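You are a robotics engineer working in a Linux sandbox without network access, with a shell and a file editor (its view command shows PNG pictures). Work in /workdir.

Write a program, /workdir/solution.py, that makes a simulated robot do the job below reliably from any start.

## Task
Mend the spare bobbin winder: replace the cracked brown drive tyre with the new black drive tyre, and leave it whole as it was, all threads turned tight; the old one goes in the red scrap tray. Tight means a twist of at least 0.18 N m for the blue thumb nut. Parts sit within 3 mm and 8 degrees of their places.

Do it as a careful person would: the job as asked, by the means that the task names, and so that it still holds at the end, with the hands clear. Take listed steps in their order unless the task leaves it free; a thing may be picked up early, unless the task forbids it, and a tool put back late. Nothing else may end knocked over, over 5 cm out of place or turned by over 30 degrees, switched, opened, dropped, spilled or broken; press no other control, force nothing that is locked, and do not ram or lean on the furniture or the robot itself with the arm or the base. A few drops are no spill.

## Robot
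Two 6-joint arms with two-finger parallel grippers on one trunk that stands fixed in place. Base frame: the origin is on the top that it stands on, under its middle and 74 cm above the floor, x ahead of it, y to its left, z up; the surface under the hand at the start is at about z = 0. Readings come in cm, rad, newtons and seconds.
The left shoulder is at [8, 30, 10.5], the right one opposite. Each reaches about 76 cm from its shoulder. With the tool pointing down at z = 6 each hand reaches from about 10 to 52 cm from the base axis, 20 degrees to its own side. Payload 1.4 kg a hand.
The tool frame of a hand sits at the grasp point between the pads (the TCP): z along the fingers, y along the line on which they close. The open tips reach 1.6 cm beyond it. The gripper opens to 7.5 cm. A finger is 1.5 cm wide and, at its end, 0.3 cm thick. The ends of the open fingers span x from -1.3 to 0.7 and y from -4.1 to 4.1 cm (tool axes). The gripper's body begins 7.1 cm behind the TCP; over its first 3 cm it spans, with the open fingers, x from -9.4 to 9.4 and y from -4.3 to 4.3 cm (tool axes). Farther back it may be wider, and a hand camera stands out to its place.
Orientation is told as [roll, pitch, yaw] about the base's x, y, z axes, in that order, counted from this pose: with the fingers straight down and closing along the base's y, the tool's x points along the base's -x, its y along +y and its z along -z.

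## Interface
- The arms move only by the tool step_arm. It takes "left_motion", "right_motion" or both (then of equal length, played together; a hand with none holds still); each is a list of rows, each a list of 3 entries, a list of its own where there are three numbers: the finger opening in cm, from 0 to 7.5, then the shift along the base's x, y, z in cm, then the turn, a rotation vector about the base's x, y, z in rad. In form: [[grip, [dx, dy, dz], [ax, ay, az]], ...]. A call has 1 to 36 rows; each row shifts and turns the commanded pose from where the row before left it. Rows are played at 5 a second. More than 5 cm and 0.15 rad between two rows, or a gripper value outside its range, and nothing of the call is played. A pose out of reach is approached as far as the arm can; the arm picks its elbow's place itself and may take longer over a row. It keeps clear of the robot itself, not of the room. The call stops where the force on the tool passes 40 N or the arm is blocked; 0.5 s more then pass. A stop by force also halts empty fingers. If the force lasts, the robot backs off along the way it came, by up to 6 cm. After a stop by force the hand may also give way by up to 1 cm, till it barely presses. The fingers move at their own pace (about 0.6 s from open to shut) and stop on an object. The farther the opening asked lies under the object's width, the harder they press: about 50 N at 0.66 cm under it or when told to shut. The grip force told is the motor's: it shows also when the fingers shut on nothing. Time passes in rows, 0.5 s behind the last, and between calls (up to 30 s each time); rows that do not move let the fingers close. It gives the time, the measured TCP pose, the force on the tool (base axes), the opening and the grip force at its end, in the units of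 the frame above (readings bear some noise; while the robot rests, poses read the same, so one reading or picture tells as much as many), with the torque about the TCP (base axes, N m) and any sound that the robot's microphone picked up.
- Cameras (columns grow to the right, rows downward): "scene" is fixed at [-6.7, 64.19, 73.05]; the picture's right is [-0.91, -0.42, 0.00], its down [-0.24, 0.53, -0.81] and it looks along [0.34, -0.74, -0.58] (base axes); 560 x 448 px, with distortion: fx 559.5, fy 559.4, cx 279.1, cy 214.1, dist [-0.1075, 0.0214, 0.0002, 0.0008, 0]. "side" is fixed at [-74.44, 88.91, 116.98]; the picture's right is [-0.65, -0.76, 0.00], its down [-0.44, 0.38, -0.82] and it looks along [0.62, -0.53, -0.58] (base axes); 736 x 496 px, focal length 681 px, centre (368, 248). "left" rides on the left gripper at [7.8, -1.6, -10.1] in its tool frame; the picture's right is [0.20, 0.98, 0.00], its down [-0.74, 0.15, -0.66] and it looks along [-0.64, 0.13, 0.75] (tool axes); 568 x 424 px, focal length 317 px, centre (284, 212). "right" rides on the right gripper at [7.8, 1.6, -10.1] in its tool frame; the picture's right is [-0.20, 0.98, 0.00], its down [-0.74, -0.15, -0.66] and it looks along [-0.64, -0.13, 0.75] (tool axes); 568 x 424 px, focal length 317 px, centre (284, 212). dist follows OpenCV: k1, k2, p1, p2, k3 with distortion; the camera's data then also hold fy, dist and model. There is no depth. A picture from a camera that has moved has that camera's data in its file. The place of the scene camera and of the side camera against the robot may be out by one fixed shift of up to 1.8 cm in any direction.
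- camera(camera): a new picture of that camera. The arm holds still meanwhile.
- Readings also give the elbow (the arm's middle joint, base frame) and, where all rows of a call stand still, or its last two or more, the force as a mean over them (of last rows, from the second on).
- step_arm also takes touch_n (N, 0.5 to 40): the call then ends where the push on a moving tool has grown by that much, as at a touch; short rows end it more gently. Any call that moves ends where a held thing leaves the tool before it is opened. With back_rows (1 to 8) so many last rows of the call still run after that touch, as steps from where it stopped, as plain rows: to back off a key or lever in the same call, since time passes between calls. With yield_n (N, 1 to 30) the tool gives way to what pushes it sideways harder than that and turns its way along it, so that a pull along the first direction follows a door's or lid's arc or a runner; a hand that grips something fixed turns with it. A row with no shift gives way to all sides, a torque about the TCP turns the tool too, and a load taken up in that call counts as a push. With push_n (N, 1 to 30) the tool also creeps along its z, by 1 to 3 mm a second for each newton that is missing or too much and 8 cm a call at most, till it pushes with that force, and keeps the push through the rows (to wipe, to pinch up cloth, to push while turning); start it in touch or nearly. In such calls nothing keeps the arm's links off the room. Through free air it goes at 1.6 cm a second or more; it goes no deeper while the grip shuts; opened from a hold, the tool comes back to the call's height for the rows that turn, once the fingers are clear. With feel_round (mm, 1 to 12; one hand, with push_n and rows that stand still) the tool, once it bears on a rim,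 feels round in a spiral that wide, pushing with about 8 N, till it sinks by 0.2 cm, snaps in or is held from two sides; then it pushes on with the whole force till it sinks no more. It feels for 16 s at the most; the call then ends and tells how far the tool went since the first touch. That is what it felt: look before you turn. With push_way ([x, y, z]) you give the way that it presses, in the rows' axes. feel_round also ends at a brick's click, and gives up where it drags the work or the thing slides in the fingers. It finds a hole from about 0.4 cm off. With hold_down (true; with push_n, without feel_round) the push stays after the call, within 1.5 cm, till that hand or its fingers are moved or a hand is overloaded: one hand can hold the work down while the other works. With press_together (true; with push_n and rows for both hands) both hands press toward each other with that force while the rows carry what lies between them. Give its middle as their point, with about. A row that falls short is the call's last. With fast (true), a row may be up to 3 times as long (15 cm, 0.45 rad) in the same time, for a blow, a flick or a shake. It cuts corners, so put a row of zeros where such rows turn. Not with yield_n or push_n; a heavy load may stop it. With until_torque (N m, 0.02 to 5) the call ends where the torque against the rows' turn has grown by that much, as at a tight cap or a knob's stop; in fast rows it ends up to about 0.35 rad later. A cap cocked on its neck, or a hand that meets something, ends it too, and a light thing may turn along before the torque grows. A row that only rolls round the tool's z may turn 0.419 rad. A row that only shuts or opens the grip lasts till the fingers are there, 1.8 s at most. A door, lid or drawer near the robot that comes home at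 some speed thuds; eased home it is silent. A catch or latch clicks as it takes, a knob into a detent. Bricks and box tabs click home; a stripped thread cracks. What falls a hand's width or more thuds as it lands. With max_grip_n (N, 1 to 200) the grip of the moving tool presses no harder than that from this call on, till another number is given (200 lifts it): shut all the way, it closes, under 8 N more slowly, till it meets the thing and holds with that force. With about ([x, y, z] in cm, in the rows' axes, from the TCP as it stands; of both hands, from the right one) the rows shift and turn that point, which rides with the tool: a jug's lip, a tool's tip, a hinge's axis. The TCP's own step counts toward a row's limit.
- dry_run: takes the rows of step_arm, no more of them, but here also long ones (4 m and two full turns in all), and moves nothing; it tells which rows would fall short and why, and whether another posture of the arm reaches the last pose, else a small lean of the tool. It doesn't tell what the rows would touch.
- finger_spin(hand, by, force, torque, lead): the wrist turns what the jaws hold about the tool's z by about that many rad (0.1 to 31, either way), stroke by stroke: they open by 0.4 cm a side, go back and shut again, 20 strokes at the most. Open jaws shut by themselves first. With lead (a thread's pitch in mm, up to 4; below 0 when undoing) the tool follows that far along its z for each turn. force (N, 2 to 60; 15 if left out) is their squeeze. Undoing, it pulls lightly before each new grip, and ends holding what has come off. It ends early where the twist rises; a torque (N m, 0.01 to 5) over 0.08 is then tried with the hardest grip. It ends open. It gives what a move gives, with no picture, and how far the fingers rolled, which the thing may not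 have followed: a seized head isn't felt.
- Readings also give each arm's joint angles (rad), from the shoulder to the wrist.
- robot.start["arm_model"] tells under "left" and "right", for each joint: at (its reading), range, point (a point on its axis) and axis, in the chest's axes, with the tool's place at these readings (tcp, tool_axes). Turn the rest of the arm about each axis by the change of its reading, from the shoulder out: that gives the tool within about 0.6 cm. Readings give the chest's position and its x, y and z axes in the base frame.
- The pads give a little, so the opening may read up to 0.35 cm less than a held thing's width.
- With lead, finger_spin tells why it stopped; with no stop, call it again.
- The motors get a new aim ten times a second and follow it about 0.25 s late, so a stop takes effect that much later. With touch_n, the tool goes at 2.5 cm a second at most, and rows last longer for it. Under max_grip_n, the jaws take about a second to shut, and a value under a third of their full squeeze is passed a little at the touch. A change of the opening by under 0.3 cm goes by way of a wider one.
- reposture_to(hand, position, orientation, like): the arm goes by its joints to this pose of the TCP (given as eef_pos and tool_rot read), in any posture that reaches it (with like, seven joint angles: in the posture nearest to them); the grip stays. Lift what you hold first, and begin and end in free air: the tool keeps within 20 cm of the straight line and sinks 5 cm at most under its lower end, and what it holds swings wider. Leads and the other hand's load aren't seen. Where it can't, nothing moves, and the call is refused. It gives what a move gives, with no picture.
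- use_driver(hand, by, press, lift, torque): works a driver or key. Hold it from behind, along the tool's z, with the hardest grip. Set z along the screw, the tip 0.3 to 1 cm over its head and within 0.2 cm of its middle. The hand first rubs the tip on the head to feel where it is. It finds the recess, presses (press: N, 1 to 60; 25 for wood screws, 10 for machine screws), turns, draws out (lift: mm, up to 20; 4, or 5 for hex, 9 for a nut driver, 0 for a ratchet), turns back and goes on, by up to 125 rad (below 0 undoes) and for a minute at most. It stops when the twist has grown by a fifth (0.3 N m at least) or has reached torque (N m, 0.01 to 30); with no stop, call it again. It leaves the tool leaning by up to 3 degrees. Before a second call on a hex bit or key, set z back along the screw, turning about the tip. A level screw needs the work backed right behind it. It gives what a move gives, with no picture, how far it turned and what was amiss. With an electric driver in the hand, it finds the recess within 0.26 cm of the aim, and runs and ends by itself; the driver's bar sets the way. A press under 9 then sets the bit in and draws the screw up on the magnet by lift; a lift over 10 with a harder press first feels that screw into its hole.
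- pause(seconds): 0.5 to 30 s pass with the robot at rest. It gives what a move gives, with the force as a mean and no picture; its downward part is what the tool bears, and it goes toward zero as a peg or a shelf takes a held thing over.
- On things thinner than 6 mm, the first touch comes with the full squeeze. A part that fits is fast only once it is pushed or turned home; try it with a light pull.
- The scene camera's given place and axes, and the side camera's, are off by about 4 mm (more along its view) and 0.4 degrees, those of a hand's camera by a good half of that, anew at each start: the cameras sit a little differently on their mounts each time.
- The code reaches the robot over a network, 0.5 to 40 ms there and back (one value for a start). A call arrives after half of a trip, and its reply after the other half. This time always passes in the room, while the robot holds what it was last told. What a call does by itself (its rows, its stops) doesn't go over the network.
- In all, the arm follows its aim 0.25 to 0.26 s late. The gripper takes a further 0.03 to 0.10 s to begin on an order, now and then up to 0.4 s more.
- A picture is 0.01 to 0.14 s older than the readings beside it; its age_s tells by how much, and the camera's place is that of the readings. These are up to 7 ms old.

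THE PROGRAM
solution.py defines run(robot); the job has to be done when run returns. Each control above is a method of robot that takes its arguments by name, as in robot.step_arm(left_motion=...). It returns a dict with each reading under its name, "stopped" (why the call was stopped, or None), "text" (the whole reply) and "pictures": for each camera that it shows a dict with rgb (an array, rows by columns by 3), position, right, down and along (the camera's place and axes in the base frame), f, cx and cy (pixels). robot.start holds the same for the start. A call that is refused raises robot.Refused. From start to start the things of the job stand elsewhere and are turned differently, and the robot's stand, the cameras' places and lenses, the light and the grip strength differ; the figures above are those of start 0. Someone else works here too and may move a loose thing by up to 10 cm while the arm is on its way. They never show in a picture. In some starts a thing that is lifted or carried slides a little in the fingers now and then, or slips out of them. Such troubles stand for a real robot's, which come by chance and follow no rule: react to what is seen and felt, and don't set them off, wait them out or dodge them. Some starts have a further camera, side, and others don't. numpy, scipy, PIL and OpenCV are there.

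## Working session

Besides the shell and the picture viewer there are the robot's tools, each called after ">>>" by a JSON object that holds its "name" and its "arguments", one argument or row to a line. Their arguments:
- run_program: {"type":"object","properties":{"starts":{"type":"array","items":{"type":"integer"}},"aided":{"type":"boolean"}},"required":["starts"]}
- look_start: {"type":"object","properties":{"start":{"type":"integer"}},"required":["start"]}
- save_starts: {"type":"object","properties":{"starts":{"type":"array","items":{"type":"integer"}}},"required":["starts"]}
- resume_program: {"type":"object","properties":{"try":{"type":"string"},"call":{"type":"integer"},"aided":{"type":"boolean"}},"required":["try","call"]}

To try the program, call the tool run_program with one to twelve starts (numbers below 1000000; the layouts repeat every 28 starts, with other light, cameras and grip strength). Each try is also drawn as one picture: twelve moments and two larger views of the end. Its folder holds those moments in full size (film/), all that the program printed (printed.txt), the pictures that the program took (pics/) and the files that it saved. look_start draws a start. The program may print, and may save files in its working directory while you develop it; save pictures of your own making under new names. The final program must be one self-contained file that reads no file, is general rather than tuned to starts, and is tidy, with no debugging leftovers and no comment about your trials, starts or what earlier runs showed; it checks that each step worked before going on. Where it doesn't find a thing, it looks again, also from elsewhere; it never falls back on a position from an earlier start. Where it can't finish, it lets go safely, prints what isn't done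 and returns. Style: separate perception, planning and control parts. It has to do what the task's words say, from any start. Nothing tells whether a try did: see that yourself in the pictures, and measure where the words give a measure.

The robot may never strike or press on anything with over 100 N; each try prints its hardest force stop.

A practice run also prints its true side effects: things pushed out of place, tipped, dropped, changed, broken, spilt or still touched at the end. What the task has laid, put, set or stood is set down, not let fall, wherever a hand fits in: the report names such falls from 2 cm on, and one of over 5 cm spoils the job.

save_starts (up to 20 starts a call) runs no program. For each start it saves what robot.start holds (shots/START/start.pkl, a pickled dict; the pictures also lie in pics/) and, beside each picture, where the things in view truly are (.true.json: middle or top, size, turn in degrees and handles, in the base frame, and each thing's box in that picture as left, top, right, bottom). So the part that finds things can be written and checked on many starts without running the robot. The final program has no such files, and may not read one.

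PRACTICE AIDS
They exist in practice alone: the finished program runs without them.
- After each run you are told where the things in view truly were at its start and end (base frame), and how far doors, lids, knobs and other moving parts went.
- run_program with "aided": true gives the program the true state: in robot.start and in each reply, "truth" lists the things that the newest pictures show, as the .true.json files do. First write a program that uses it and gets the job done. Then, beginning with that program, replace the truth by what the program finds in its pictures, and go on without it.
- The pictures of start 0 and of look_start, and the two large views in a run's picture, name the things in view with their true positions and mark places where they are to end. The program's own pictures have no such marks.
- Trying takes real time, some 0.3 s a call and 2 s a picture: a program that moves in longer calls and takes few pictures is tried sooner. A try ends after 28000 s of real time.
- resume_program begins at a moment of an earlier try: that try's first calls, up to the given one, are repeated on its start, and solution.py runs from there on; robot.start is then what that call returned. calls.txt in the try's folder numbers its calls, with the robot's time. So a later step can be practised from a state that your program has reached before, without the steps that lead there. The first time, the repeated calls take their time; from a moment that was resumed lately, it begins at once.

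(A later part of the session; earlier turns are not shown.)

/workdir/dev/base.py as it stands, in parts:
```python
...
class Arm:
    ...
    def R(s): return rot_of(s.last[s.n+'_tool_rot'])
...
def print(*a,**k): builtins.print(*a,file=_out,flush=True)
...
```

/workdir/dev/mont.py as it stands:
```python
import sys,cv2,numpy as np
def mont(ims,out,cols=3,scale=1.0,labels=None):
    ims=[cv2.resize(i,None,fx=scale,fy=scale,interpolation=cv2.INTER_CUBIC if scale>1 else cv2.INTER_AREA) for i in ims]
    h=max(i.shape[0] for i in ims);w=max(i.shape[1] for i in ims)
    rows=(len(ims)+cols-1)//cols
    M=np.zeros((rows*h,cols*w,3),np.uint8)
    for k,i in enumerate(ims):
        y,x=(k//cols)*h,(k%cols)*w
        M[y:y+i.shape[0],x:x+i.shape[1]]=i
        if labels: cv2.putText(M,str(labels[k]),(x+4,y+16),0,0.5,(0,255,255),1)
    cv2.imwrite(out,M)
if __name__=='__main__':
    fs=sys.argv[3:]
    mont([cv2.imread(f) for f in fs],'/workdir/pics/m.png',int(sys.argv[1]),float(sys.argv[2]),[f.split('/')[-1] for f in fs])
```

```bash
cd /workdir; d=$(ls -d runs/* | tail -1); python3 - <<E
import pickle,numpy as np
np.set_printoptions(suppress=True,linewidth=200)
D=pickle.load(open('$d/D.pkl','rb'))
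for n,tag,d,rv,r in D:
    p=np.array(r[n+'_eef_pos']);q=np.delete(r[n+'_joint angles'],2)
    if tag=='start': c=p.copy();q0=q
    c+=d
    if n=='left': print(tag,np.array(d),(p-c).round(2),(1000*(q-q0)).round().astype(int),r['clock'])
    if tag=='go': q0=q
E
```

```text
start [0 0 0] [0. 0. 0.] [0 0 0 0 0 0] 0.0
z [0 0 0] [ 0.   -0.02  0.  ] [0 0 0 0 0 0] 0.8
go [-10 -12   2] [ 0.09 -0.35 -0.3 ] [ 501 -267  281  -18   -2  -96] 2.5
grip7.5 [0 0 0] [ 0.06 -0.37 -0.3 ] [ 1  0  0  0  0 -2] 3.2
grip5 [0 0 0] [-0.03 -0.32 -0.25] [1 0 0 7 0 0] 4.2
grip2.5 [0 0 0] [-0.03 -0.31 -0.25] [1 0 0 7 0 0] 5.2
grip0 [0 0 0] [-0.05 -0.33 -0.25] [3 0 2 7 2 1] 6.1
grip7.5 [0 0 0] [-0.04 -0.29 -0.24] [1 0 0 7 0 1] 7.3
hold [0 0 0] [-0.05 -0.28 -0.24] [ 1 -2  2  7  0  1] 10.0
hold [0 0 0] [-0.05 -0.28 -0.24] [ 1 -2  2  7  0  1] 12.8
s [0.1 0.  0. ] [-0.13 -0.21 -0.23] [-2  0  0  7  0  0] 13.5
s [0.1 0.  0. ] [-0.25 -0.18 -0.22] [-2  0  0  9  0  0] 14.2
s [0.1 0.  0. ] [-0.25 -0.14 -0.16] [-4  0 -3 11  0 -6] 15.0
s [0.1 0.  0. ] [-0.24 -0.14 -0.1 ] [-7  0 -7 11  2 -9] 15.7
s [0.1 0.  0. ] [-0.24 -0.09 -0.05] [ -9   4 -12  13   2 -11] 16.4
s [0.1 0.  0. ] [-0.26 -0.03 -0.08] [-13   7 -14  13   2 -12] 17.1
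s [0.1 0.  0. ] [-0.36 -0.03 -0.08] [-13   7 -14  13   2 -12] 17.9
s [0.1 0.  0. ] [-0.29 -0.06 -0.04] [-14  12 -22  14   2 -14] 18.6
s [-0.1  0.   0. ] [-0.18 -0.06 -0.04] [-14  12 -22  14   2 -14] 19.3
s [-0.1  0.   0. ] [-0.08 -0.06 -0.04] [-14  12 -22  14   2 -14] 20.1
s [-0.1  0.   0. ] [-0.02 -0.12 -0.05] [-11  11 -22  14   2 -14] 20.8
s [-0.1  0.   0. ] [ 0.11 -0.07 -0.06] [-13  11 -22  14   2 -14] 21.5
s [-0.1  0.   0. ] [ 0.19 -0.09 -0.06] [-13  11 -21  14   2 -14] 22.2
s [-0.1  0.   0. ] [ 0.23 -0.09 -0.11] [-13  11 -19  14   2 -14] 23.0
s [-0.1  0.   0. ] [ 0.25 -0.02 -0.09] [-13   9 -15  14   2 -14] 23.7
s [-0.1  0.   0. ] [ 0.2  -0.03 -0.12] [ -9   5 -10  13   0 -14] 24.4
s [-0.1  0.   0. ] [ 0.3  -0.03 -0.12] [ -9   5 -10  13   0 -14] 25.2
s [-0.1  0.   0. ] [ 0.26  0.03 -0.15] [ -9   0  -3  13   0 -12] 25.9
s [-0.1  0.   0. ] [ 0.3   0.01 -0.12] [-7 -3 -1 13  0 -9] 26.6
s [-0.1  0.   0. ] [ 0.24  0.04 -0.12] [-6 -9  5 13  0 -9] 27.4
s [0.1 0.  0. ] [ 0.15  0.05 -0.12] [-7 -9  5 13  0 -9] 28.1
s [0.1 0.  0. ] [ 0.06  0.07 -0.11] [-7 -7  4 13  0 -9] 28.8
s [0.1 0.  0. ] [-0.04  0.06 -0.11] [-7 -7  4 14  0 -9] 29.5
s [0.1 0.  0. ] [-0.11  0.09 -0.11] [-9 -7  4 14  0 -9] 30.3
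s [0.  0.1 0. ] [-0.08  0.05 -0.09] [-11  -7   4  14   2  -9] 31.0
s [0.  0.1 0. ] [-0.06 -0.03 -0.09] [-11  -7   4  13   2 -12] 31.7
s [0.  0.1 0. ] [-0.06 -0.13 -0.09] [-11  -7   4  13   2 -12] 32.5
s [0.  0.1 0. ] [-0.03 -0.2  -0.11] [-13  -7   4  13   2 -14] 33.2
s [0.  0.1 0. ] [-0.01 -0.2  -0.09] [-16  -7   4  13   2 -18] 33.9
s [0.  0.1 0. ] [ 0.05 -0.18 -0.12] [-20  -7   4  13   2 -19] 34.6
s [0.  0.1 0. ] [ 0.09 -0.22 -0.12] [-23  -7   4  13   2 -23] 35.4
s [0.  0.1 0. ] [ 0.13 -0.24 -0.11] [-25  -9   5  13   2 -26] 36.1
s [ 0.  -0.1  0. ] [ 0.06 -0.16 -0.11] [-25 -10   7  13   2 -26] 36.8
s [ 0.  -0.1  0. ] [ 0.02 -0.11 -0.1 ] [-21 -10   7  13   2 -26] 37.6
s [ 0.  -0.1  0. ] [ 0.02 -0.01 -0.1 ] [-21 -10   7  13   2 -26] 38.3
s [ 0.  -0.1  0. ] [ 0.02  0.09 -0.1 ] [-21 -10   7  13   2 -26] 39.0
s [ 0.  -0.1  0. ] [-0.01  0.14 -0.09] [-20 -10   5  13   2 -23] 39.7
s [ 0.  -0.1  0. ] [-0.03  0.19 -0.09] [-18 -10   7  13   2 -21] 40.5
s [ 0.  -0.1  0. ] [-0.09  0.19 -0.09] [-14 -10   5  14   0 -16] 41.2
s [ 0.  -0.1  0. ] [-0.13  0.21 -0.09] [-11 -10   5  13   0 -12] 41.9
s [ 0.  -0.1  0. ] [-0.17  0.16 -0.08] [-7 -9  5 14  0 -9] 42.7
s [ 0.  -0.1  0. ] [-0.17  0.23 -0.1 ] [-7 -9  4 14  0 -9] 43.4
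s [ 0.  -0.1  0. ] [-0.22  0.26 -0.1 ] [-2 -9  4 14  0 -6] 44.1
s [ 0.  -0.1  0. ] [-0.09  0.19 -0.03] [ 0 -5 -3 14  0 -2] 44.9
s [0.  0.1 0. ] [-0.08  0.11 -0.03] [ 0 -5 -3 14  0 -4] 45.6
s [0.  0.1 0. ] [-0.07  0.03 -0.03] [-2 -5 -3 14  0 -4] 46.3
s [0.  0.1 0. ] [-0.05 -0.01 -0.03] [-4 -5 -3 14  0 -4] 47.0
s [0.  0.1 0. ] [-0.05 -0.06 -0.03] [-6 -5 -3 14  0 -6] 47.8
s [0.  0.  0.1] [-0.04 -0.06 -0.13] [-6 -5 -3 14  0 -6] 48.5
s [0.  0.  0.1] [-0.1  -0.01 -0.21] [-6 -5 -3 18  0 -6] 49.2
s [0.  0.  0.1] [-0.14  0.   -0.24] [-6 -5 -5 21  0 -6] 50.0
s [0.  0.  0.1] [-0.2   0.05 -0.31] [-6 -5 -5 25  0 -6] 50.7
s [0.  0.  0.1] [-0.18  0.02 -0.27] [ -6  -5 -12  30   0  -6] 51.4
s [0.  0.  0.1] [-0.14  0.03 -0.25] [ -6  -3 -17  34   2  -7] 52.1
s [0.  0.  0.1] [-0.1  -0.01 -0.24] [ -6  -5 -22  37   0  -7] 52.9
s [0.  0.  0.1] [-0.15  0.01 -0.25] [ -6  -5 -26  41   0  -7] 53.6
s [ 0.   0.  -0.1] [-0.15  0.01 -0.15] [ -6  -5 -26  41   0  -7] 54.3
s [ 0.   0.  -0.1] [-0.14  0.   -0.05] [ -6  -5 -26  41   0  -7] 55.1
s [ 0.   0.  -0.1] [-0.13 -0.01  0.04] [ -6  -5 -26  39   0  -7] 55.8
s [ 0.   0.  -0.1] [-0.12 -0.02  0.14] [ -6  -5 -26  39   0  -7] 56.5
s [ 0.   0.  -0.1] [-0.06 -0.03  0.23] [ -6  -5 -24  35   0  -7] 57.2
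s [ 0.   0.  -0.1] [-0.03 -0.11  0.29] [ -4  -5 -24  32   0  -7] 58.0
s [ 0.   0.  -0.1] [ 0.02 -0.09  0.28] [ -6  -3 -21  27   0  -7] 58.7
s [ 0.   0.  -0.1] [ 0.02 -0.11  0.29] [ -4  -5 -15  23   0  -7] 59.4
s [ 0.   0.  -0.1] [ 0.   -0.13  0.25] [ -4  -5 -10  20   0  -7] 60.2
s [ 0.   0.  -0.1] [ 0.   -0.12  0.34] [ -6  -5 -10  20   0  -7] 60.9
s [ 0.   0.  -0.1] [ 0.04 -0.1   0.33] [-6 -3 -7 13  0 -7] 61.6
s [ 0.   0.  -0.1] [-0.02 -0.07  0.22] [-6 -5  4  7  0 -7] 62.4
s [0.  0.  0.1] [-0.02 -0.07  0.11] [-6 -5  4  7  0 -7] 63.1
s [0.  0.  0.1] [-0.04 -0.07  0.03] [-6 -5  2  7  0 -7] 63.8
s [0.  0.  0.1] [-0.03 -0.04 -0.07] [-6 -3  2  9  0 -7] 64.5
s [0.  0.  0.1] [-0.05 -0.02 -0.16] [-7 -5  2 11  0 -7] 65.3
```

View /workdir/pics/m.png

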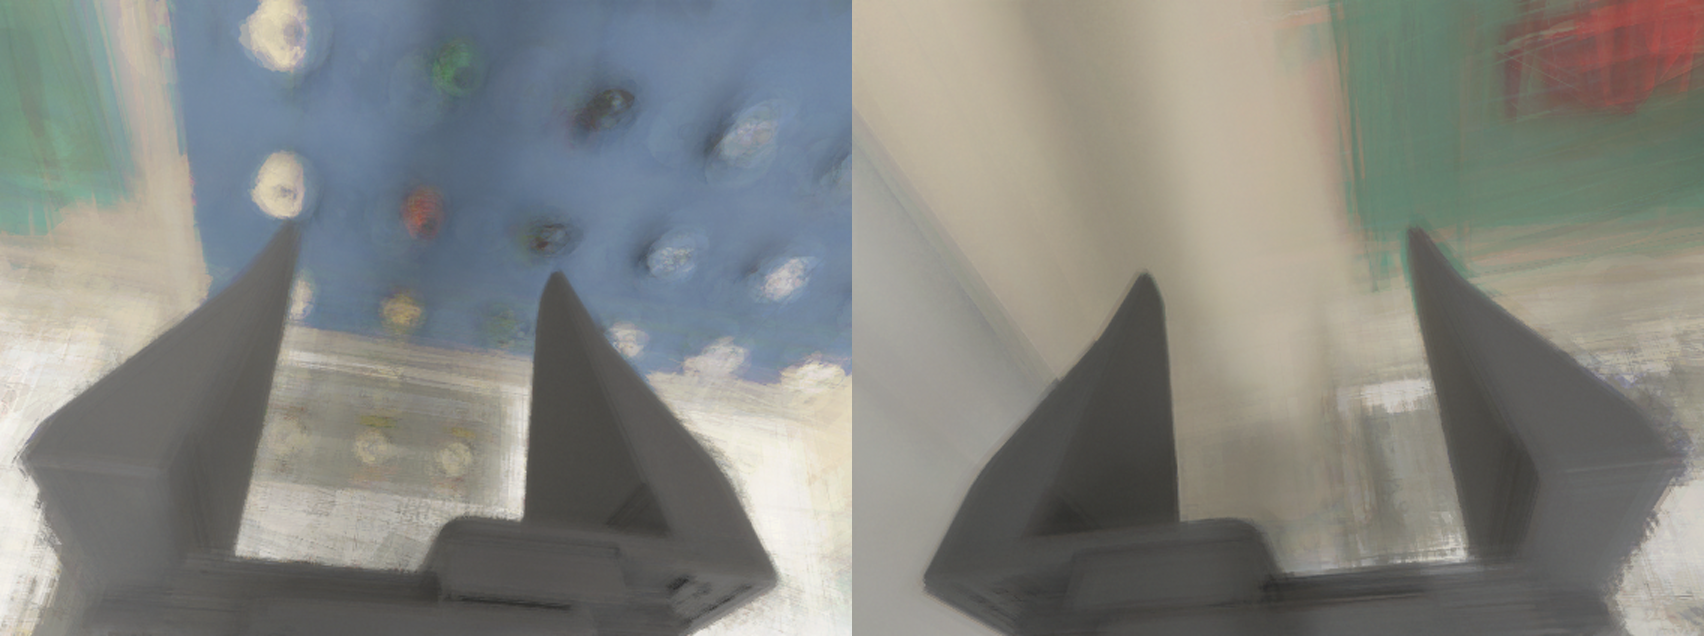

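```bash
cd /workdir; stat -c '%y %n' solution.py runs/006*/printed.txt
```

```text
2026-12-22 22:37:25.442062302 +0000 solution.py
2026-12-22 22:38:32.781254563 +0000 runs/006_start15/printed.txt
```

```bash
cd /workdir; python3 - <<'E'
import pickle,numpy as np,cv2,sys
sys.path.insert(0,'/workdir/dev')
from mont import mont
L=pickle.load(open('runs/006_start15/log.pkl','rb'))
ims=[]
for i in (24,26):
    tag,cam,r=L[i];im=(255*(r['pictures'][cam]['rgb'][:,:,::-1]/255)**0.6).astype(np.uint8)
    print(tag,r['state'][cam+'_gripper_width'])
    S=2.9;im=cv2.resize(im,None,fx=S,fy=S,interpolation=cv2.INTER_CUBIC)
    for x in range(0,568,50):
        for y in range(150,424,50):
            cv2.drawMarker(im,(int(x*S),int(y*S)),(0,255,255),0,8);cv2.putText(im,f'{x},{y}',(int(x*S)+2,int(y*S)-3),0,0.35,(0,255,255))
    ims.append(im[int(135*S):])
mont(ims,'pics/m.png',1,1)
E
```

```text
w7.5 7.51
w2.5 2.52
```

View /workdir/pics/m.png

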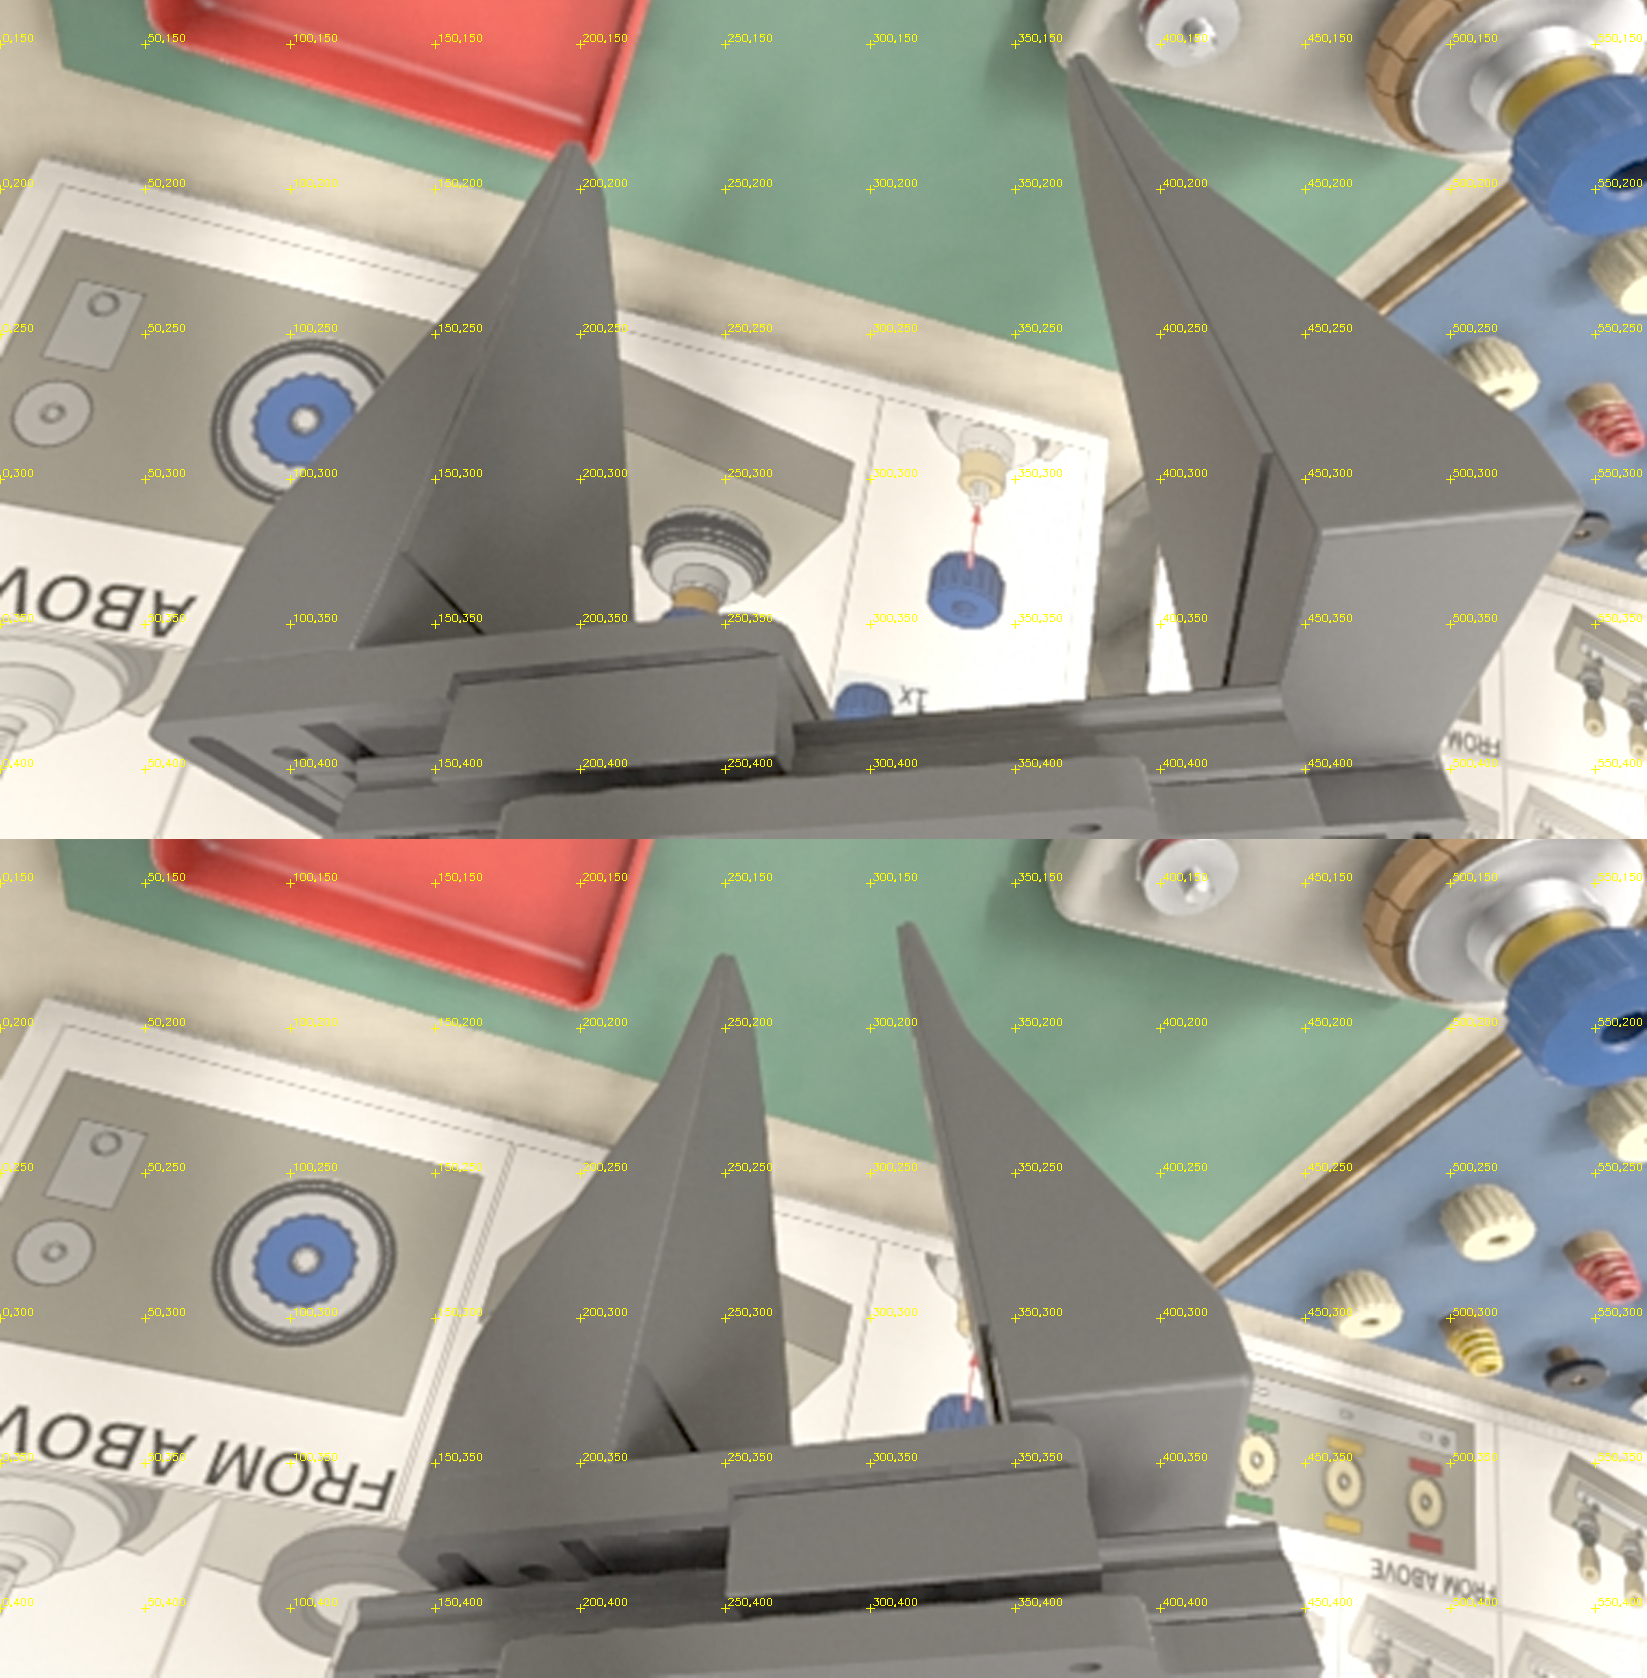

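```bash
cd /workdir; python3 - <<'E'
import pickle,numpy as np
from scipy.spatial.transform import Rotation as Rot
np.set_printoptions(suppress=True,precision=4)
R0=np.diag([-1.,1.,-1.])
L=pickle.load(open('runs/006_start15/log.pkl','rb'))
for cam in ('left','right'):
    Cs=[];As=[]
    for tag,c,r in L:
        if c!=cam: continue
        p=r['pictures'][c];s=r['state'];R=Rot.from_euler('xyz',s[c+'_tool_rot']).as_matrix()@R0
        Cs.append((p['position']-s[c+'_eef_pos'])@R);As.append(np.array([p['right'],p['down'],p['along']])@R)
    C=np.mean(Cs,0);A=np.mean(As,0);print(cam,C,np.std(Cs,0),'\n',A,np.std(As,0).max())
def ray(x,y):
    u=x/2.9;v=y/2.9+134.8
    d=np.array([(u-284)/317,(v-212)/317,1])@A;return d/np.linalg.norm(d)
for n,s,a,b in [('tip',1,(1078,54),(907,84)),('okink',1,(1173,160),(972,196)),('oc1',1,(1527,422),(1226,461)),('oc2',1,(1583,505),(1254,539)),('ic',1,(1320,533),(1005,566)),('pad',1,(1265,453),(983,486)),
 ('tip',-1,(573,143),(725,116)),('ikink',-1,(603,195),(752,166)),('okink',-1,(500,270),(660,246)),('oc',-1,(250,540),(462,526)),('base',-1,(150,735),(398,716)),('pad',-1,(403,553),(645,526)),('carr',-1,(785,625),(1075,591))]:
    o1=C-[0,s*3.755,0];o2=C-[0,s*1.26,0];d1=ray(*a);d2=ray(*b)
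    t=np.linalg.lstsq(np.c_[d1,-d2],o2-o1,rcond=None)[0]
    print(n,s,(o1+t[0]*d1).round(2),(o2+t[1]*d2).round(2))
for n,s,a in [('tipin',1,(1070,58)),('far edge',1,(1192,690)),('far edge',1,(1090,235)),('tipin',-1,(583,146)),('far',-1,(635,620)),('far',-1,(603,195))]:
    o=C-[0,s*3.755,0];d=ray(*a);print(n,s,(o-d*o[1]/d[1]).round(2))
E
```

```text
left [  7.8845  -1.5771 -10.0393] [0.0371 0.0397 0.0174] 
 [[ 0.201   0.9796 -0.0002]
 [-0.7391  0.1515 -0.6563]
 [-0.6429  0.1321  0.7545]] 0.0006597992306546216
right [  7.8786   1.5108 -10.0276] [0.0633 0.0581 0.0194] 
 [[-0.2048  0.9788 -0.0003]
 [-0.7382 -0.1547 -0.6566]
 [-0.6428 -0.1343  0.7542]] 0.0006035235652344632
tip 1 [ 0.39 -0.05  1.61] [ 0.4  -0.05  1.61]
okink 1 [ 0.26  0.58 -0.93] [ 0.23  0.58 -0.96]
oc1 1 [ 0.33  2.34 -5.2 ] [ 0.31  2.34 -5.23]
oc2 1 [ 0.34  2.31 -6.01] [ 0.34  2.31 -6.01]
ic 1 [ 0.55  0.26 -6.12] [ 0.55  0.26 -6.13]
pad 1 [ 0.34  0.18 -5.22] [ 0.34  0.18 -5.22]
tip -1 [ 0.28 -0.37  1.79] [ 0.29 -0.37  1.79]
ikink -1 [-0.58 -0.14  1.46] [-0.53 -0.14  1.5 ]
okink -1 [-0.45 -1.4  -0.14] [-0.47 -1.4  -0.15]
oc -1 [ 0.2  -2.71 -4.75] [ 0.13 -2.72 -4.85]
base -1 [ 0.24 -2.67 -6.73] [ 0.23 -2.67 -6.76]
pad -1 [ 0.53 -0.49 -5.34] [ 0.53 -0.49 -5.35]
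carr -1 [ 0.23  3.32 -6.28] [ 0.24  3.32 -6.25]
tipin 1 [-0.24  0.    2.53]
far edge 1 [-5.86  0.   -4.76]
far edge 1 [-2.94  0.    1.33]
tipin -1 [0.53 0.   1.27]
far -1 [-4.16  0.   -3.85]
far -1 [-0.37  0.    1.17]
```

```bash
mkdir -p /workdir/src; cd /workdir; cat > src/a_head.py <<'E'
"""Replace the drive tyre of the spare bobbin winder.

The hands take the thumb nut, the collar, the clamp plate and the old tyre off the spindle, lay the
old tyre in the scrap tray, and build the stack up again round the new tyre.

The arms are soft and read their pose only roughly, so every grasp and every fit is steered by the
hand cameras: the known outlines of the parts are fitted to the pictures.

Lengths are in cm and angles in rad, in the base frame unless a name says otherwise.
"""
from dataclasses import dataclass
from functools import cached_property

import cv2
import numpy as np
from scipy.spatial.transform import Rotation

UP = np.array([0.0, 0.0, 1.0])
TOOL_DOWN = np.diag([-1.0, 1.0, -1.0])


# ======================================================================================================
# Geometry
# ======================================================================================================

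def unit(vectors):
    vectors = np.asarray(vectors, float)
    return vectors / np.maximum(np.linalg.norm(vectors, axis=-1, keepdims=True), 1e-12)


def length(vector):
    return float(np.linalg.norm(vector))


def wrap(angle):
    return (angle + np.pi) % (2 * np.pi) - np.pi


def turn(vector):
    """Rotation matrix of a rotation vector."""
    return cv2.Rodrigues(np.array(vector, float))[0]


def turn_vector(matrix):
    return Rotation.from_matrix(matrix).as_rotvec()


def angle_between(a, b):
    return float(np.arctan2(length(np.cross(a, b)), np.dot(a, b)))


def swing(a, b):
    """The least rotation that takes direction a to direction b."""
    return turn(unit(np.cross(a, b)) * angle_between(a, b))


class Pose:
    """A rigid frame: its origin p and its axes as the columns of R."""

    def __init__(self, p=(0, 0, 0), R=None):
        self.p = np.array(p, float)
        self.R = np.eye(3) if R is None else np.array(R, float)

    def __matmul__(self, other):
        return Pose(self.at(other.p), self.R @ other.R)

    def at(self, local):
        return np.asarray(local, float) @ self.R.T + self.p

    def local(self, points):
        return (np.asarray(points, float) - self.p) @ self.R

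    def inverse(self):
        return Pose(-self.p @ self.R, self.R.T)

    def shifted(self, shift):
        return Pose(self.p + shift, self.R)

    def moved(self, step):
        return Pose(self.p + step[:3], turn(step[3:]) @ self.R)

    def step_to(self, other):
        return np.r_[other.p - self.p, turn_vector(other.R @ self.R.T)]

    @property
    def axis(self):
        return self.R[:, 2]

    @property
    def yaw(self):
        """Heading of the frame, taken from its y axis, which tools and upright things have in common."""
        return float(np.arctan2(-self.R[0, 1], self.R[1, 1]))


E
cat > src/b_shapes.py <<'E'
# ======================================================================================================
# Perception: shapes
# ======================================================================================================

def line_samples(start, end, weight, spacing=0.2):
    """Edge samples along a straight line, as rows of point, tangent and weight."""
    start, end = np.asarray(start, float), np.asarray(end, float)
    count = max(1, int(length(end - start) / spacing))
    points = start + np.outer((np.arange(count) + 0.5) / count, end - start)
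    return np.c_[points, np.tile(np.r_[unit(end - start), weight], (count, 1))]


class Turned:
    """A shape that is round about its z axis.

    drums: (radius, bottom, top) of the cylinders it is stacked from; rims: (radius, height, weight) of
    the circles that show as edges; bore: radius of the hole through it.
    """

    def __init__(self, drums, rims, bore=0.0):
        self.drums, self.rims, self.bore = drums, rims, bore
        self.radius = max(drum[0] for drum in drums)
        self.height = max(drum[2] for drum in drums)

    def edges(self, eye):
        rows = []
        for radius, height, weight in self.rims:
            angle = np.linspace(0, 2 * np.pi, int(16 + 32 * radius), endpoint=False)
            cos, sin, one = np.cos(angle), np.sin(angle), np.ones_like(angle)
            rows.append(np.c_[radius * cos, radius * sin, height * one, -sin, cos, 0 * one, weight * one])
        for radius, bottom, top in self.drums:
            if length(eye[:2]) > 1.5 * radius and top - bottom > 0.5:
                for side in (-1, 1):
                    angle = np.arctan2(eye[1], eye[0]) + side * np.arccos(radius / length(eye[:2]))
                    x, y = radius * np.cos(angle), radius * np.sin(angle)
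                    rows.append(line_samples((x, y, bottom), (x, y, top), 0.7))
        return np.vstack(rows)

    def hides(self, points, eye, margin):
        """Which of the points lie behind the shape, grown by the margin, as seen from the eye."""
        way = eye - points
        rise = np.where(np.abs(way[:, 2]) < 1e-6, 1e-6, way[:, 2])
        nearest = -np.sum(points[:, :2] * way[:, :2], 1) / np.maximum(np.sum(way[:, :2] ** 2, 1), 1e-9)

        def radius_at(share):
            return np.linalg.norm(points[:, :2] + share[:, None] * way[:, :2], axis=1)

        hidden = np.zeros(len(points), bool)
        for radius, bottom, top in self.drums:
            ends = (np.array([[bottom - margin], [top + margin]]) - points[:, 2]) / rise
            first, last = np.clip(np.sort(ends, axis=0), 0, 1)
            meets = radius_at(np.clip(nearest, first, last)) < radius + margin
            through = np.maximum(radius_at(first), radius_at(last)) < self.bore - margin
            hidden |= (last > first) & meets & ~through
        return hidden


class Block:
    """A box with rounded edges."""

    def __init__(self, middle, size, rounding):
        self.middle, self.half, self.rounding = np.array(middle, float), np.array(size) / 2, rounding

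    def edges(self, eye):
        core, rows = self.half - self.rounding, []
        for along, across in ((0, [1, 2]), (1, [0, 2]), (2, [0, 1])):
            for signs in ((1, 1), (1, -1), (-1, 1), (-1, -1)):
                corner = self.middle[across] + core[across] * signs
                sight = eye[across] - corner
                for side in (-1, 1):
                    angle = np.arctan2(sight[1], sight[0]) + side * np.arccos(min(1, self.rounding / length(sight)))
                    normal = np.array([np.cos(angle), np.sin(angle)])
                    if np.all(normal * signs >= 0):
                        start, end = self.middle - core, self.middle + core
                        start[across] = end[across] = corner + self.rounding * normal
                        on_ground = along != 2 and signs[1] < 0
                        rows.append(line_samples(start, end, 0.4 if on_ground else 1.0))
        return np.vstack(rows)

    def hides(self, points, eye, margin):
        return np.zeros(len(points), bool)


class Fingers:
    """The two fingers at an opening, in the tool frame; y counts outward from a finger's inner face."""

    OUTER = np.array([(0.34, 2.5, -6.0), (0.33, 2.5, -5.15), (0.28, 0.75, -0.95), (0.33, 0.18, 1.62)])
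    INNER = np.array([(0.33, 0.0, 1.62), (-0.63, 0.0, 1.55), (-4.7, 0.0, -4.2)])
    ROOT = np.array([(0.55, 0.0, -6.1), (0.55, 0.0, -7.5), (0.3, 2.5, -7.5)])

    def __init__(self, opening):
        self.opening = opening

    def place(self, corners, side):
        return (corners + (0, self.opening / 2, 0)) * (1, side, 1)

    def faces(self):
        front = np.vstack([self.OUTER, self.INNER[:1], self.ROOT])
        inner = np.vstack([self.INNER, (-6.0, 0.0, -6.1), self.ROOT[:1]])
        return [self.place(face, side) for face in (front, inner) for side in (-1, 1)]

    def edges(self, eye):
        lines = [self.place(self.OUTER[1:], side) for side in (-1, 1)]
        lines += [self.place(self.INNER, side) for side in (-1, 1) if self.opening / 2 - side * eye[1] > 1.9]
        return np.vstack([line_samples(a, b, 1.0, 0.1)[1:-1] for line in lines for a, b in zip(line, line[1:])])

    def hides(self, points, eye, margin):
        return np.zeros(len(points), bool)


NUT_SHAPE = Turned([(1.2, 0.0, 0.4), (1.56, 0.4, 1.55)],
                   [(1.56, 0.4, 0.7), (1.56, 1.55, 1.0), (0.47, 1.55, 1.0)], bore=0.47)
COLLAR_SHAPE = Turned([(1.0, 0.05, 1.05)], [(1.0, 0.05, 0.7), (1.0, 1.05, 1.0), (0.45, 1.05, 1.0)], bore=0.45)
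PLATE_SHAPE = Turned([(2.3, 0.0, 0.25), (1.2, 0.25, 1.35)],
                     [(2.3, 0.25, 1.0), (1.2, 1.35, 0.4), (0.46, 1.35, 1.0)], bore=0.46)
TYRE_SHAPE = Turned([(2.5, 0.0, 1.2), (2.8, 0.3, 0.9)],
                    [(2.8, 0.3, 1.0), (2.8, 0.9, 1.0), (1.5, 1.2, 1.0), (1.5, 0.0, 0.5)], bore=1.5)
HUB_SHAPE = Turned([(2.2, 3.8, 4.15), (1.4, 4.15, 5.15), (0.39, 5.15, 8.6)],
                   [(2.2, 4.15, 0.5), (1.4, 5.15, 0.3), (0.39, 8.6, 0.5)])
BODY_SHAPE = Block((2.2, 0.0, 1.7), (13.6, 8.4, 3.4), 0.5)


E
cat > src/c_view.py <<'E'
# ======================================================================================================
# Perception: pictures and outline fitting
# ======================================================================================================

class View:
    """A picture with its camera; for a hand camera also the tool's pose and the fingers in view."""

    def __init__(self, picture, tool=None, opening=None, mount=Pose()):
        self.rgb = np.asarray(picture["rgb"])
        self.camera = Pose(picture["position"], np.c_[picture["right"], picture["down"], picture["along"]])
        self.tool, self.fingers = tool, None if tool is None else Fingers(opening)
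        if tool is not None:
            self.camera = tool @ mount @ tool.inverse() @ self.camera
        self.focal = np.array([picture["f"], picture.get("fy", picture["f"])])
        self.centre = np.array([picture["cx"], picture["cy"]]) - 0.5
        self.radial = np.asarray(picture.get("dist", (0.0, 0.0)), float)[:2]

    def stretch(self, flat):
        square = np.minimum(np.sum(flat ** 2, -1, keepdims=True), 1.5)
        return 1 + self.radial[0] * square + self.radial[1] * square ** 2

    def project(self, points):
        local = self.camera.local(points)
        flat = local[..., :2] / np.maximum(local[..., 2:], 0.3)
        return flat * self.stretch(flat) * self.focal + self.centre

    def ray(self, pixels):
        flat = seen = (np.asarray(pixels, float) - self.centre) / self.focal
        for _ in range(6):
            flat = seen / self.stretch(flat)
        return unit(np.concatenate([flat, np.ones_like(flat[..., :1])], -1) @ self.camera.R.T)

    def on_level(self, pixels, height):
        """Where the rays through the pixels meet a level plane."""
        ray = self.ray(pixels)
        return self.camera.p + ray * (height - self.camera.p[2]) / np.minimum(ray[..., 2:], -1e-3)

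    def scale(self, point):
        """Pixels to a centimetre at a point."""
        return self.focal[0] / max(self.camera.local(point)[2], 1.0)

    @cached_property
    def clear(self):
        """Mask of the pixels that are off the picture's border and not covered by the hand itself."""
        mask = np.zeros(self.rgb.shape[:2], np.uint8)
        mask[2:-2, 2:-2] = 1
        if self.fingers is not None:
            mask[int(0.8 * len(mask)):] = 0
            for face in self.fingers.faces():
                cv2.fillPoly(mask, [np.round(self.project(self.tool.at(face))).astype(np.int32)], 0)
        return cv2.erode(mask, np.ones((5, 5), np.uint8))

    def sees(self, points):
        return read_pixels(self.clear, self.project(points)) > 0

    @cached_property
    def slopes(self):
        """Change of brightness and of two colour differences, across and down, against the local light."""
        red, green, blue = cv2.split(cv2.GaussianBlur(self.rgb.astype(np.float32), (0, 0), 0.7))
        grey = (red + green + blue) / 3
        planes = cv2.merge([grey, 1.3 * (red - green), 1.1 * (blue - (red + green) / 2)])
        light = cv2.GaussianBlur(grey, (0, 0), 8)[..., None] + 40
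        return [cv2.Scharr(planes, cv2.CV_32F, *way) / (32 * light) for way in ((1, 0), (0, 1))]

    def edge_strength(self, pixels, normals):
        """Sharpness of edges at rows of pixels, each row taken across its own normal."""
        grid = np.ascontiguousarray(pixels, np.float32)
        across, down = (cv2.remap(slope, grid, None, cv2.INTER_CUBIC) for slope in self.slopes)
        normals = normals.astype(np.float32)
        change = across * normals[:, None, :1] + down * normals[:, None, 1:]
        return np.sqrt(np.einsum("ijk,ijk->ij", change, change))


def read_pixels(image, pixels):
    """Values of a one-channel image at pixels; 0 outside it."""
    column, row = np.round(np.moveaxis(pixels, -1, 0)).astype(int)
    inside = (column >= 0) & (column < image.shape[1]) & (row >= 0) & (row < image.shape[0])
    return np.where(inside, image[row * inside, column * inside], 0)


EDGE_LEVEL = 0.025


def edge_vote(strength):
    return strength ** 2 / (strength ** 2 + EDGE_LEVEL ** 2)


class Outline:
    """The edges of a model (pairs of a shape and its pose in the model) that a view can see."""

    def __init__(self, view, model, pose, covers=()):
        placed = [(shape, pose @ seat) for shape, seat in model]
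        rows = []
        for shape, frame in placed:
            edges = shape.edges(frame.local(view.camera.p))
            points = frame.at(edges[:, :3])
            shown = view.sees(points)
            for other, other_frame in placed + list(covers):
                margin = -0.01 if other_frame is frame else 0.1
                shown &= ~other.hides(other_frame.local(points), other_frame.local(view.camera.p), margin)
            rows.append(np.c_[points, edges[:, 3:6] @ frame.R.T, edges[:, 6]][shown])
        rows = np.vstack(rows)
        self.view, self.points, self.weights = view, rows[:, :3], rows[:, 6]
        self.pixels = view.project(self.points)
        tangents = unit(view.project(self.points + 0.01 * rows[:, 3:6]) - self.pixels)
        self.normals = tangents[:, ::-1] * (1, -1)

    def __len__(self):
        return len(self.points)

    def votes(self, shifts, stride=1):
        """How well the outline lies on edges of the picture after each shift (pixels), from 0 to 1."""
        pixels, normals, weights = self.pixels[::stride, None] + shifts, self.normals[::stride], self.weights[::stride]
        across = self.view.edge_strength(pixels, normals)
        along = self.view.edge_strength(pixels, normals[:, ::-1] * (1, -1))
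        return weights @ edge_vote(np.maximum(across - along, 0)) / weights.sum()

    def gaps(self, reach):
        """For each sample the way (pixels) along its normal to the likeliest edge, and that edge's vote."""
        offsets = np.arange(-np.ceil(2 * reach) - 1, np.ceil(2 * reach) + 1.1, 0.5)
        strength = self.view.edge_strength(self.pixels[:, None] + offsets[:, None] * self.normals[:, None], self.normals)
        before, here, after = strength[:, :-2], strength[:, 1:-1], strength[:, 2:]
        votes = edge_vote(here) * ((here >= before) & (here > after))
        best = np.arange(len(self)), np.argmax(votes * here ** 0.25 * np.exp(-0.5 * (offsets[1:-1] / reach) ** 2), 1)
        bend = np.maximum(2 * here[best] - before[best] - after[best], 1e-6)
        return offsets[1:-1][best[1]] + np.clip(0.25 * (after[best] - before[best]) / bend, -0.5, 0.5), votes[best]

    def motion(self, origin):
        """Pixels that each sample moves along its normal for a shift of the model and a turn about origin."""
        shifts = np.stack([np.sum((self.view.project(self.points + step) - self.pixels) * self.normals, 1) / 0.01
                           for step in 0.01 * np.eye(3)], 1)
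        return np.c_[shifts, np.cross(self.points - origin, shifts)]


@dataclass
class Fit:
    pose: Pose
    quality: float
    samples: int


def slide_outline(view, model, pose, reach, covers=()):
    """The pose, shifted level by up to reach, at which the model lies best on the picture's edges."""
    outline = Outline(view, model, pose, covers)
    if len(outline) < 12:
        return pose
    anchor = outline.points.mean(0)
    span = reach * view.scale(anchor)
    steps = 1.5 * np.arange(-int(span / 1.5), int(span / 1.5) + 1)
    shifts = np.stack(np.meshgrid(steps, steps), -1).reshape(-1, 2)
    shifts = shifts[np.linalg.norm(shifts, axis=1) <= span]
    votes = outline.votes(shifts, 1 + len(outline) // 150) * (1 - 0.1 * np.sum(shifts ** 2, 1) / span ** 2)
    return pose.shifted(view.on_level(view.project(anchor) + shifts[np.argmax(votes)], anchor[2]) - anchor)


def fit_outline(scenes, start, expected, spread, reaches=(4, 3, 2, 1.5, 1.2, 1, 1)):
    """Fit one pose to scenes of (view, model, covers), held near the expected pose within the spread.

    The spread gives the standard deviations of the shift and of the turn along the base's axes.
    """
    pose, hold = start, np.diag(1 / np.asarray(spread, float) ** 2)
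    for reach in reaches:
        matrix, pull, support, total, samples = hold.copy(), hold @ pose.step_to(expected), 0.0, 1e-9, 0
        for view, model, covers in scenes:
            outline = Outline(view, model, pose, covers)
            if len(outline) < 12:
                continue
            gaps, votes = outline.gaps(reach)
            weights = outline.weights * votes / (1 + (gaps / reach) ** 2) ** 2
            motion = outline.motion(pose.p)
            matrix += motion.T @ (motion * weights[:, None]) / (2 * reach)
            pull += motion.T @ (gaps * weights) / (2 * reach)
            support += outline.weights @ (votes * np.exp(-0.5 * gaps ** 2))
            total += outline.weights.sum()
            samples += len(outline)
        pose = pose.moved(np.linalg.solve(matrix, pull))
    return Fit(pose, support / total, samples)


E
cat > dev/lib.py <<'E'
import glob,pickle,sys,json,time
sys.path.insert(0,'/workdir/dev')
from mont import mont
exec(''.join(open(f).read() for f in sorted(glob.glob('/workdir/src/*.py'))))
np.set_printoptions(suppress=True,precision=2,linewidth=200)
def runlog(n): return pickle.load(open(glob.glob(f'/workdir/runs/{n}*')[0]+'/log.pkl','rb'))
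def toolpose(s,c): return Pose(s[c+'_eef_pos'],Rotation.from_euler('xyz',s[c+'_tool_rot']).as_matrix()@TOOL_DOWN)
def oldview(e,mount=Pose()):
    tag,c,r=e;s=r['state'];return View(r['pictures'][c],toolpose(s,c),s[c+'_gripper_width'],mount)
def draw(view,items,S=3,crop=None,gamma=0.8):
    im=(255*(view.rgb[:,:,::-1]/255)**gamma).astype(np.uint8)
    im=cv2.resize(im,None,fx=S,fy=S,interpolation=cv2.INTER_CUBIC)
    for k,(model,pose,covers) in enumerate(items):
        o=Outline(view,model,pose,covers)
        for u in o.pixels: cv2.circle(im,tuple(np.round(((u+.5)*S-.5)*16).astype(int).tolist()),12,[(0,0,255),(0,255,255),(255,0,255)][k%3],-1,cv2.LINE_AA,4)
    if crop: x0,y0,x1,y1=crop;im=im[int(y0*S):int(y1*S),int(x0*S):int(x1*S)]
    return im
E
cat > dev/fcal.py <<'E'
from lib import *
from scipy.optimize import least_squares
def fv(pic,tool):
    v=View(pic);v.camera=tool.inverse()@v.camera;return v
sets=[]
for s in range(28):
    d=pickle.load(open(f'/workdir/shots/{s}/start.pkl','rb'))
    for c in ('left','right'): sets.append([(fv(d['pictures'][c],toolpose(d,c)),d[c+'_gripper_width'])])
L=runlog('006')
for idx in ((0,1,2,3),(24,25,26,27)):
    sets.append([(fv(L[i][2]['pictures'][L[i][1]],toolpose(L[i][2]['state'],L[i][1])),L[i][2]['state'][L[i][1]+'_gripper_width']) for i in idx]*4)
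L=runlog('005')
sets.append([(fv(L[i][2]['pictures'][L[i][1]],toolpose(L[i][2]['state'],L[i][1])),L[i][2]['state'][L[i][1]+'_gripper_width']) for i in (1,31)]*6)
sp=np.array([.2]*3+[.003]*3)
P=[Pose() for s in sets]
x0=np.r_[Fingers.OUTER[1:].ravel(),Fingers.INNER.ravel()]
def setx(x):
    Fingers.OUTER=np.vstack([Fingers.OUTER[:1],x[:9].reshape(3,3)]);Fingers.INNER=x[9:].reshape(3,3).copy()
x=x0.copy()
for it in range(5):
    F=[fit_outline([(v,[(Fingers(w),Pose())],()) for v,w in s],p,Pose(),sp,(8,6,4,3,2,1.5,1) if it<2 else (2,1,1)) for s,p in zip(sets,P)];P=[f.pose for f in F]
    print('q',np.mean([f.quality for f in F]),np.min([f.quality for f in F]),'mean',np.mean([Pose().step_to(p) for p in P],0)*[1,1,1,57,57,57],'sd',np.std([Pose().step_to(p) for p in P],0)*[1,1,1,57,57,57])
    H=np.eye(18)/0.1**2;g=H@(x0-x)
    for s,p in zip(sets,P):
        A=np.zeros((24,24));b=np.zeros(24);A[:6,:6]=np.diag(1/sp**2);b[:6]=A[:6,:6]@p.step_to(Pose())
        for v,w in s:
            o=Outline(v,[(Fingers(w),Pose())],p);gp,vo=o.gaps(2 if it<2 else 1);W=vo/(1+(gp/(2 if it<2 else 1))**2)**2/2;J=o.motion(p.p)
            loc=p.local(o.points);sg=np.sign(loc[:,1]);loc[:,1]=np.abs(loc[:,1])-w/2;V=x.reshape(6,3);Js=np.zeros((len(o),18))
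            for i,j in ((0,1),(1,2),(3,4),(4,5)):
                e=V[j]-V[i];t=(loc-V[i])@e/(e@e);m=(np.linalg.norm(loc-V[i]-t[:,None]*e,axis=1)<1e-3)
                d=J[:,:3]*np.c_[sg*0+1,sg,sg*0+1]*m[:,None]
                Js[:,3*i:3*i+3]+=d*(1-t)[:,None];Js[:,3*j:3*j+3]+=d*t[:,None]
            J=np.c_[J,Js];A+=J.T@(J*W[:,None]);b+=J.T@(gp*W)
        K=A[6:,:6]@np.linalg.inv(A[:6,:6]);H+=A[6:,6:]-K@A[:6,6:];g+=b[6:]-K@b[:6]
    x=x+np.linalg.solve(H,g);setx(x)
np.set_printoptions(precision=3);print(x.reshape(6,3));print([Pose().step_to(P[i])[:3] for i in (30,-3,31,-2,1,-1)])
mont([draw(v,[([(Fingers(w),Pose())],P[k],())],2,(130,130,530,340)) for k,j in ((-2,0),(-2,2),(-1,1),(4,0)) for v,w in [sets[k][j]]],'/workdir/pics/m.png',2)
E
cd dev; time python3 fcal.py
```

```text
Traceback (most recent call last):
  File "/workdir/dev/fcal.py", line 13, in <module>
    sets.append([(fv(L[i][2]['pictures'][L[i][1]],toolpose(L[i][2]['state'],L[i][1])),L[i][2]['state'][L[i][1]+'_gripper_width']) for i in (1,31)]*6)
                                                           ~~~~~~~^^^^^^^^^
KeyError: 'state'

real	0m2.111s
user	0m0.703s
sys	0m0.401s
```

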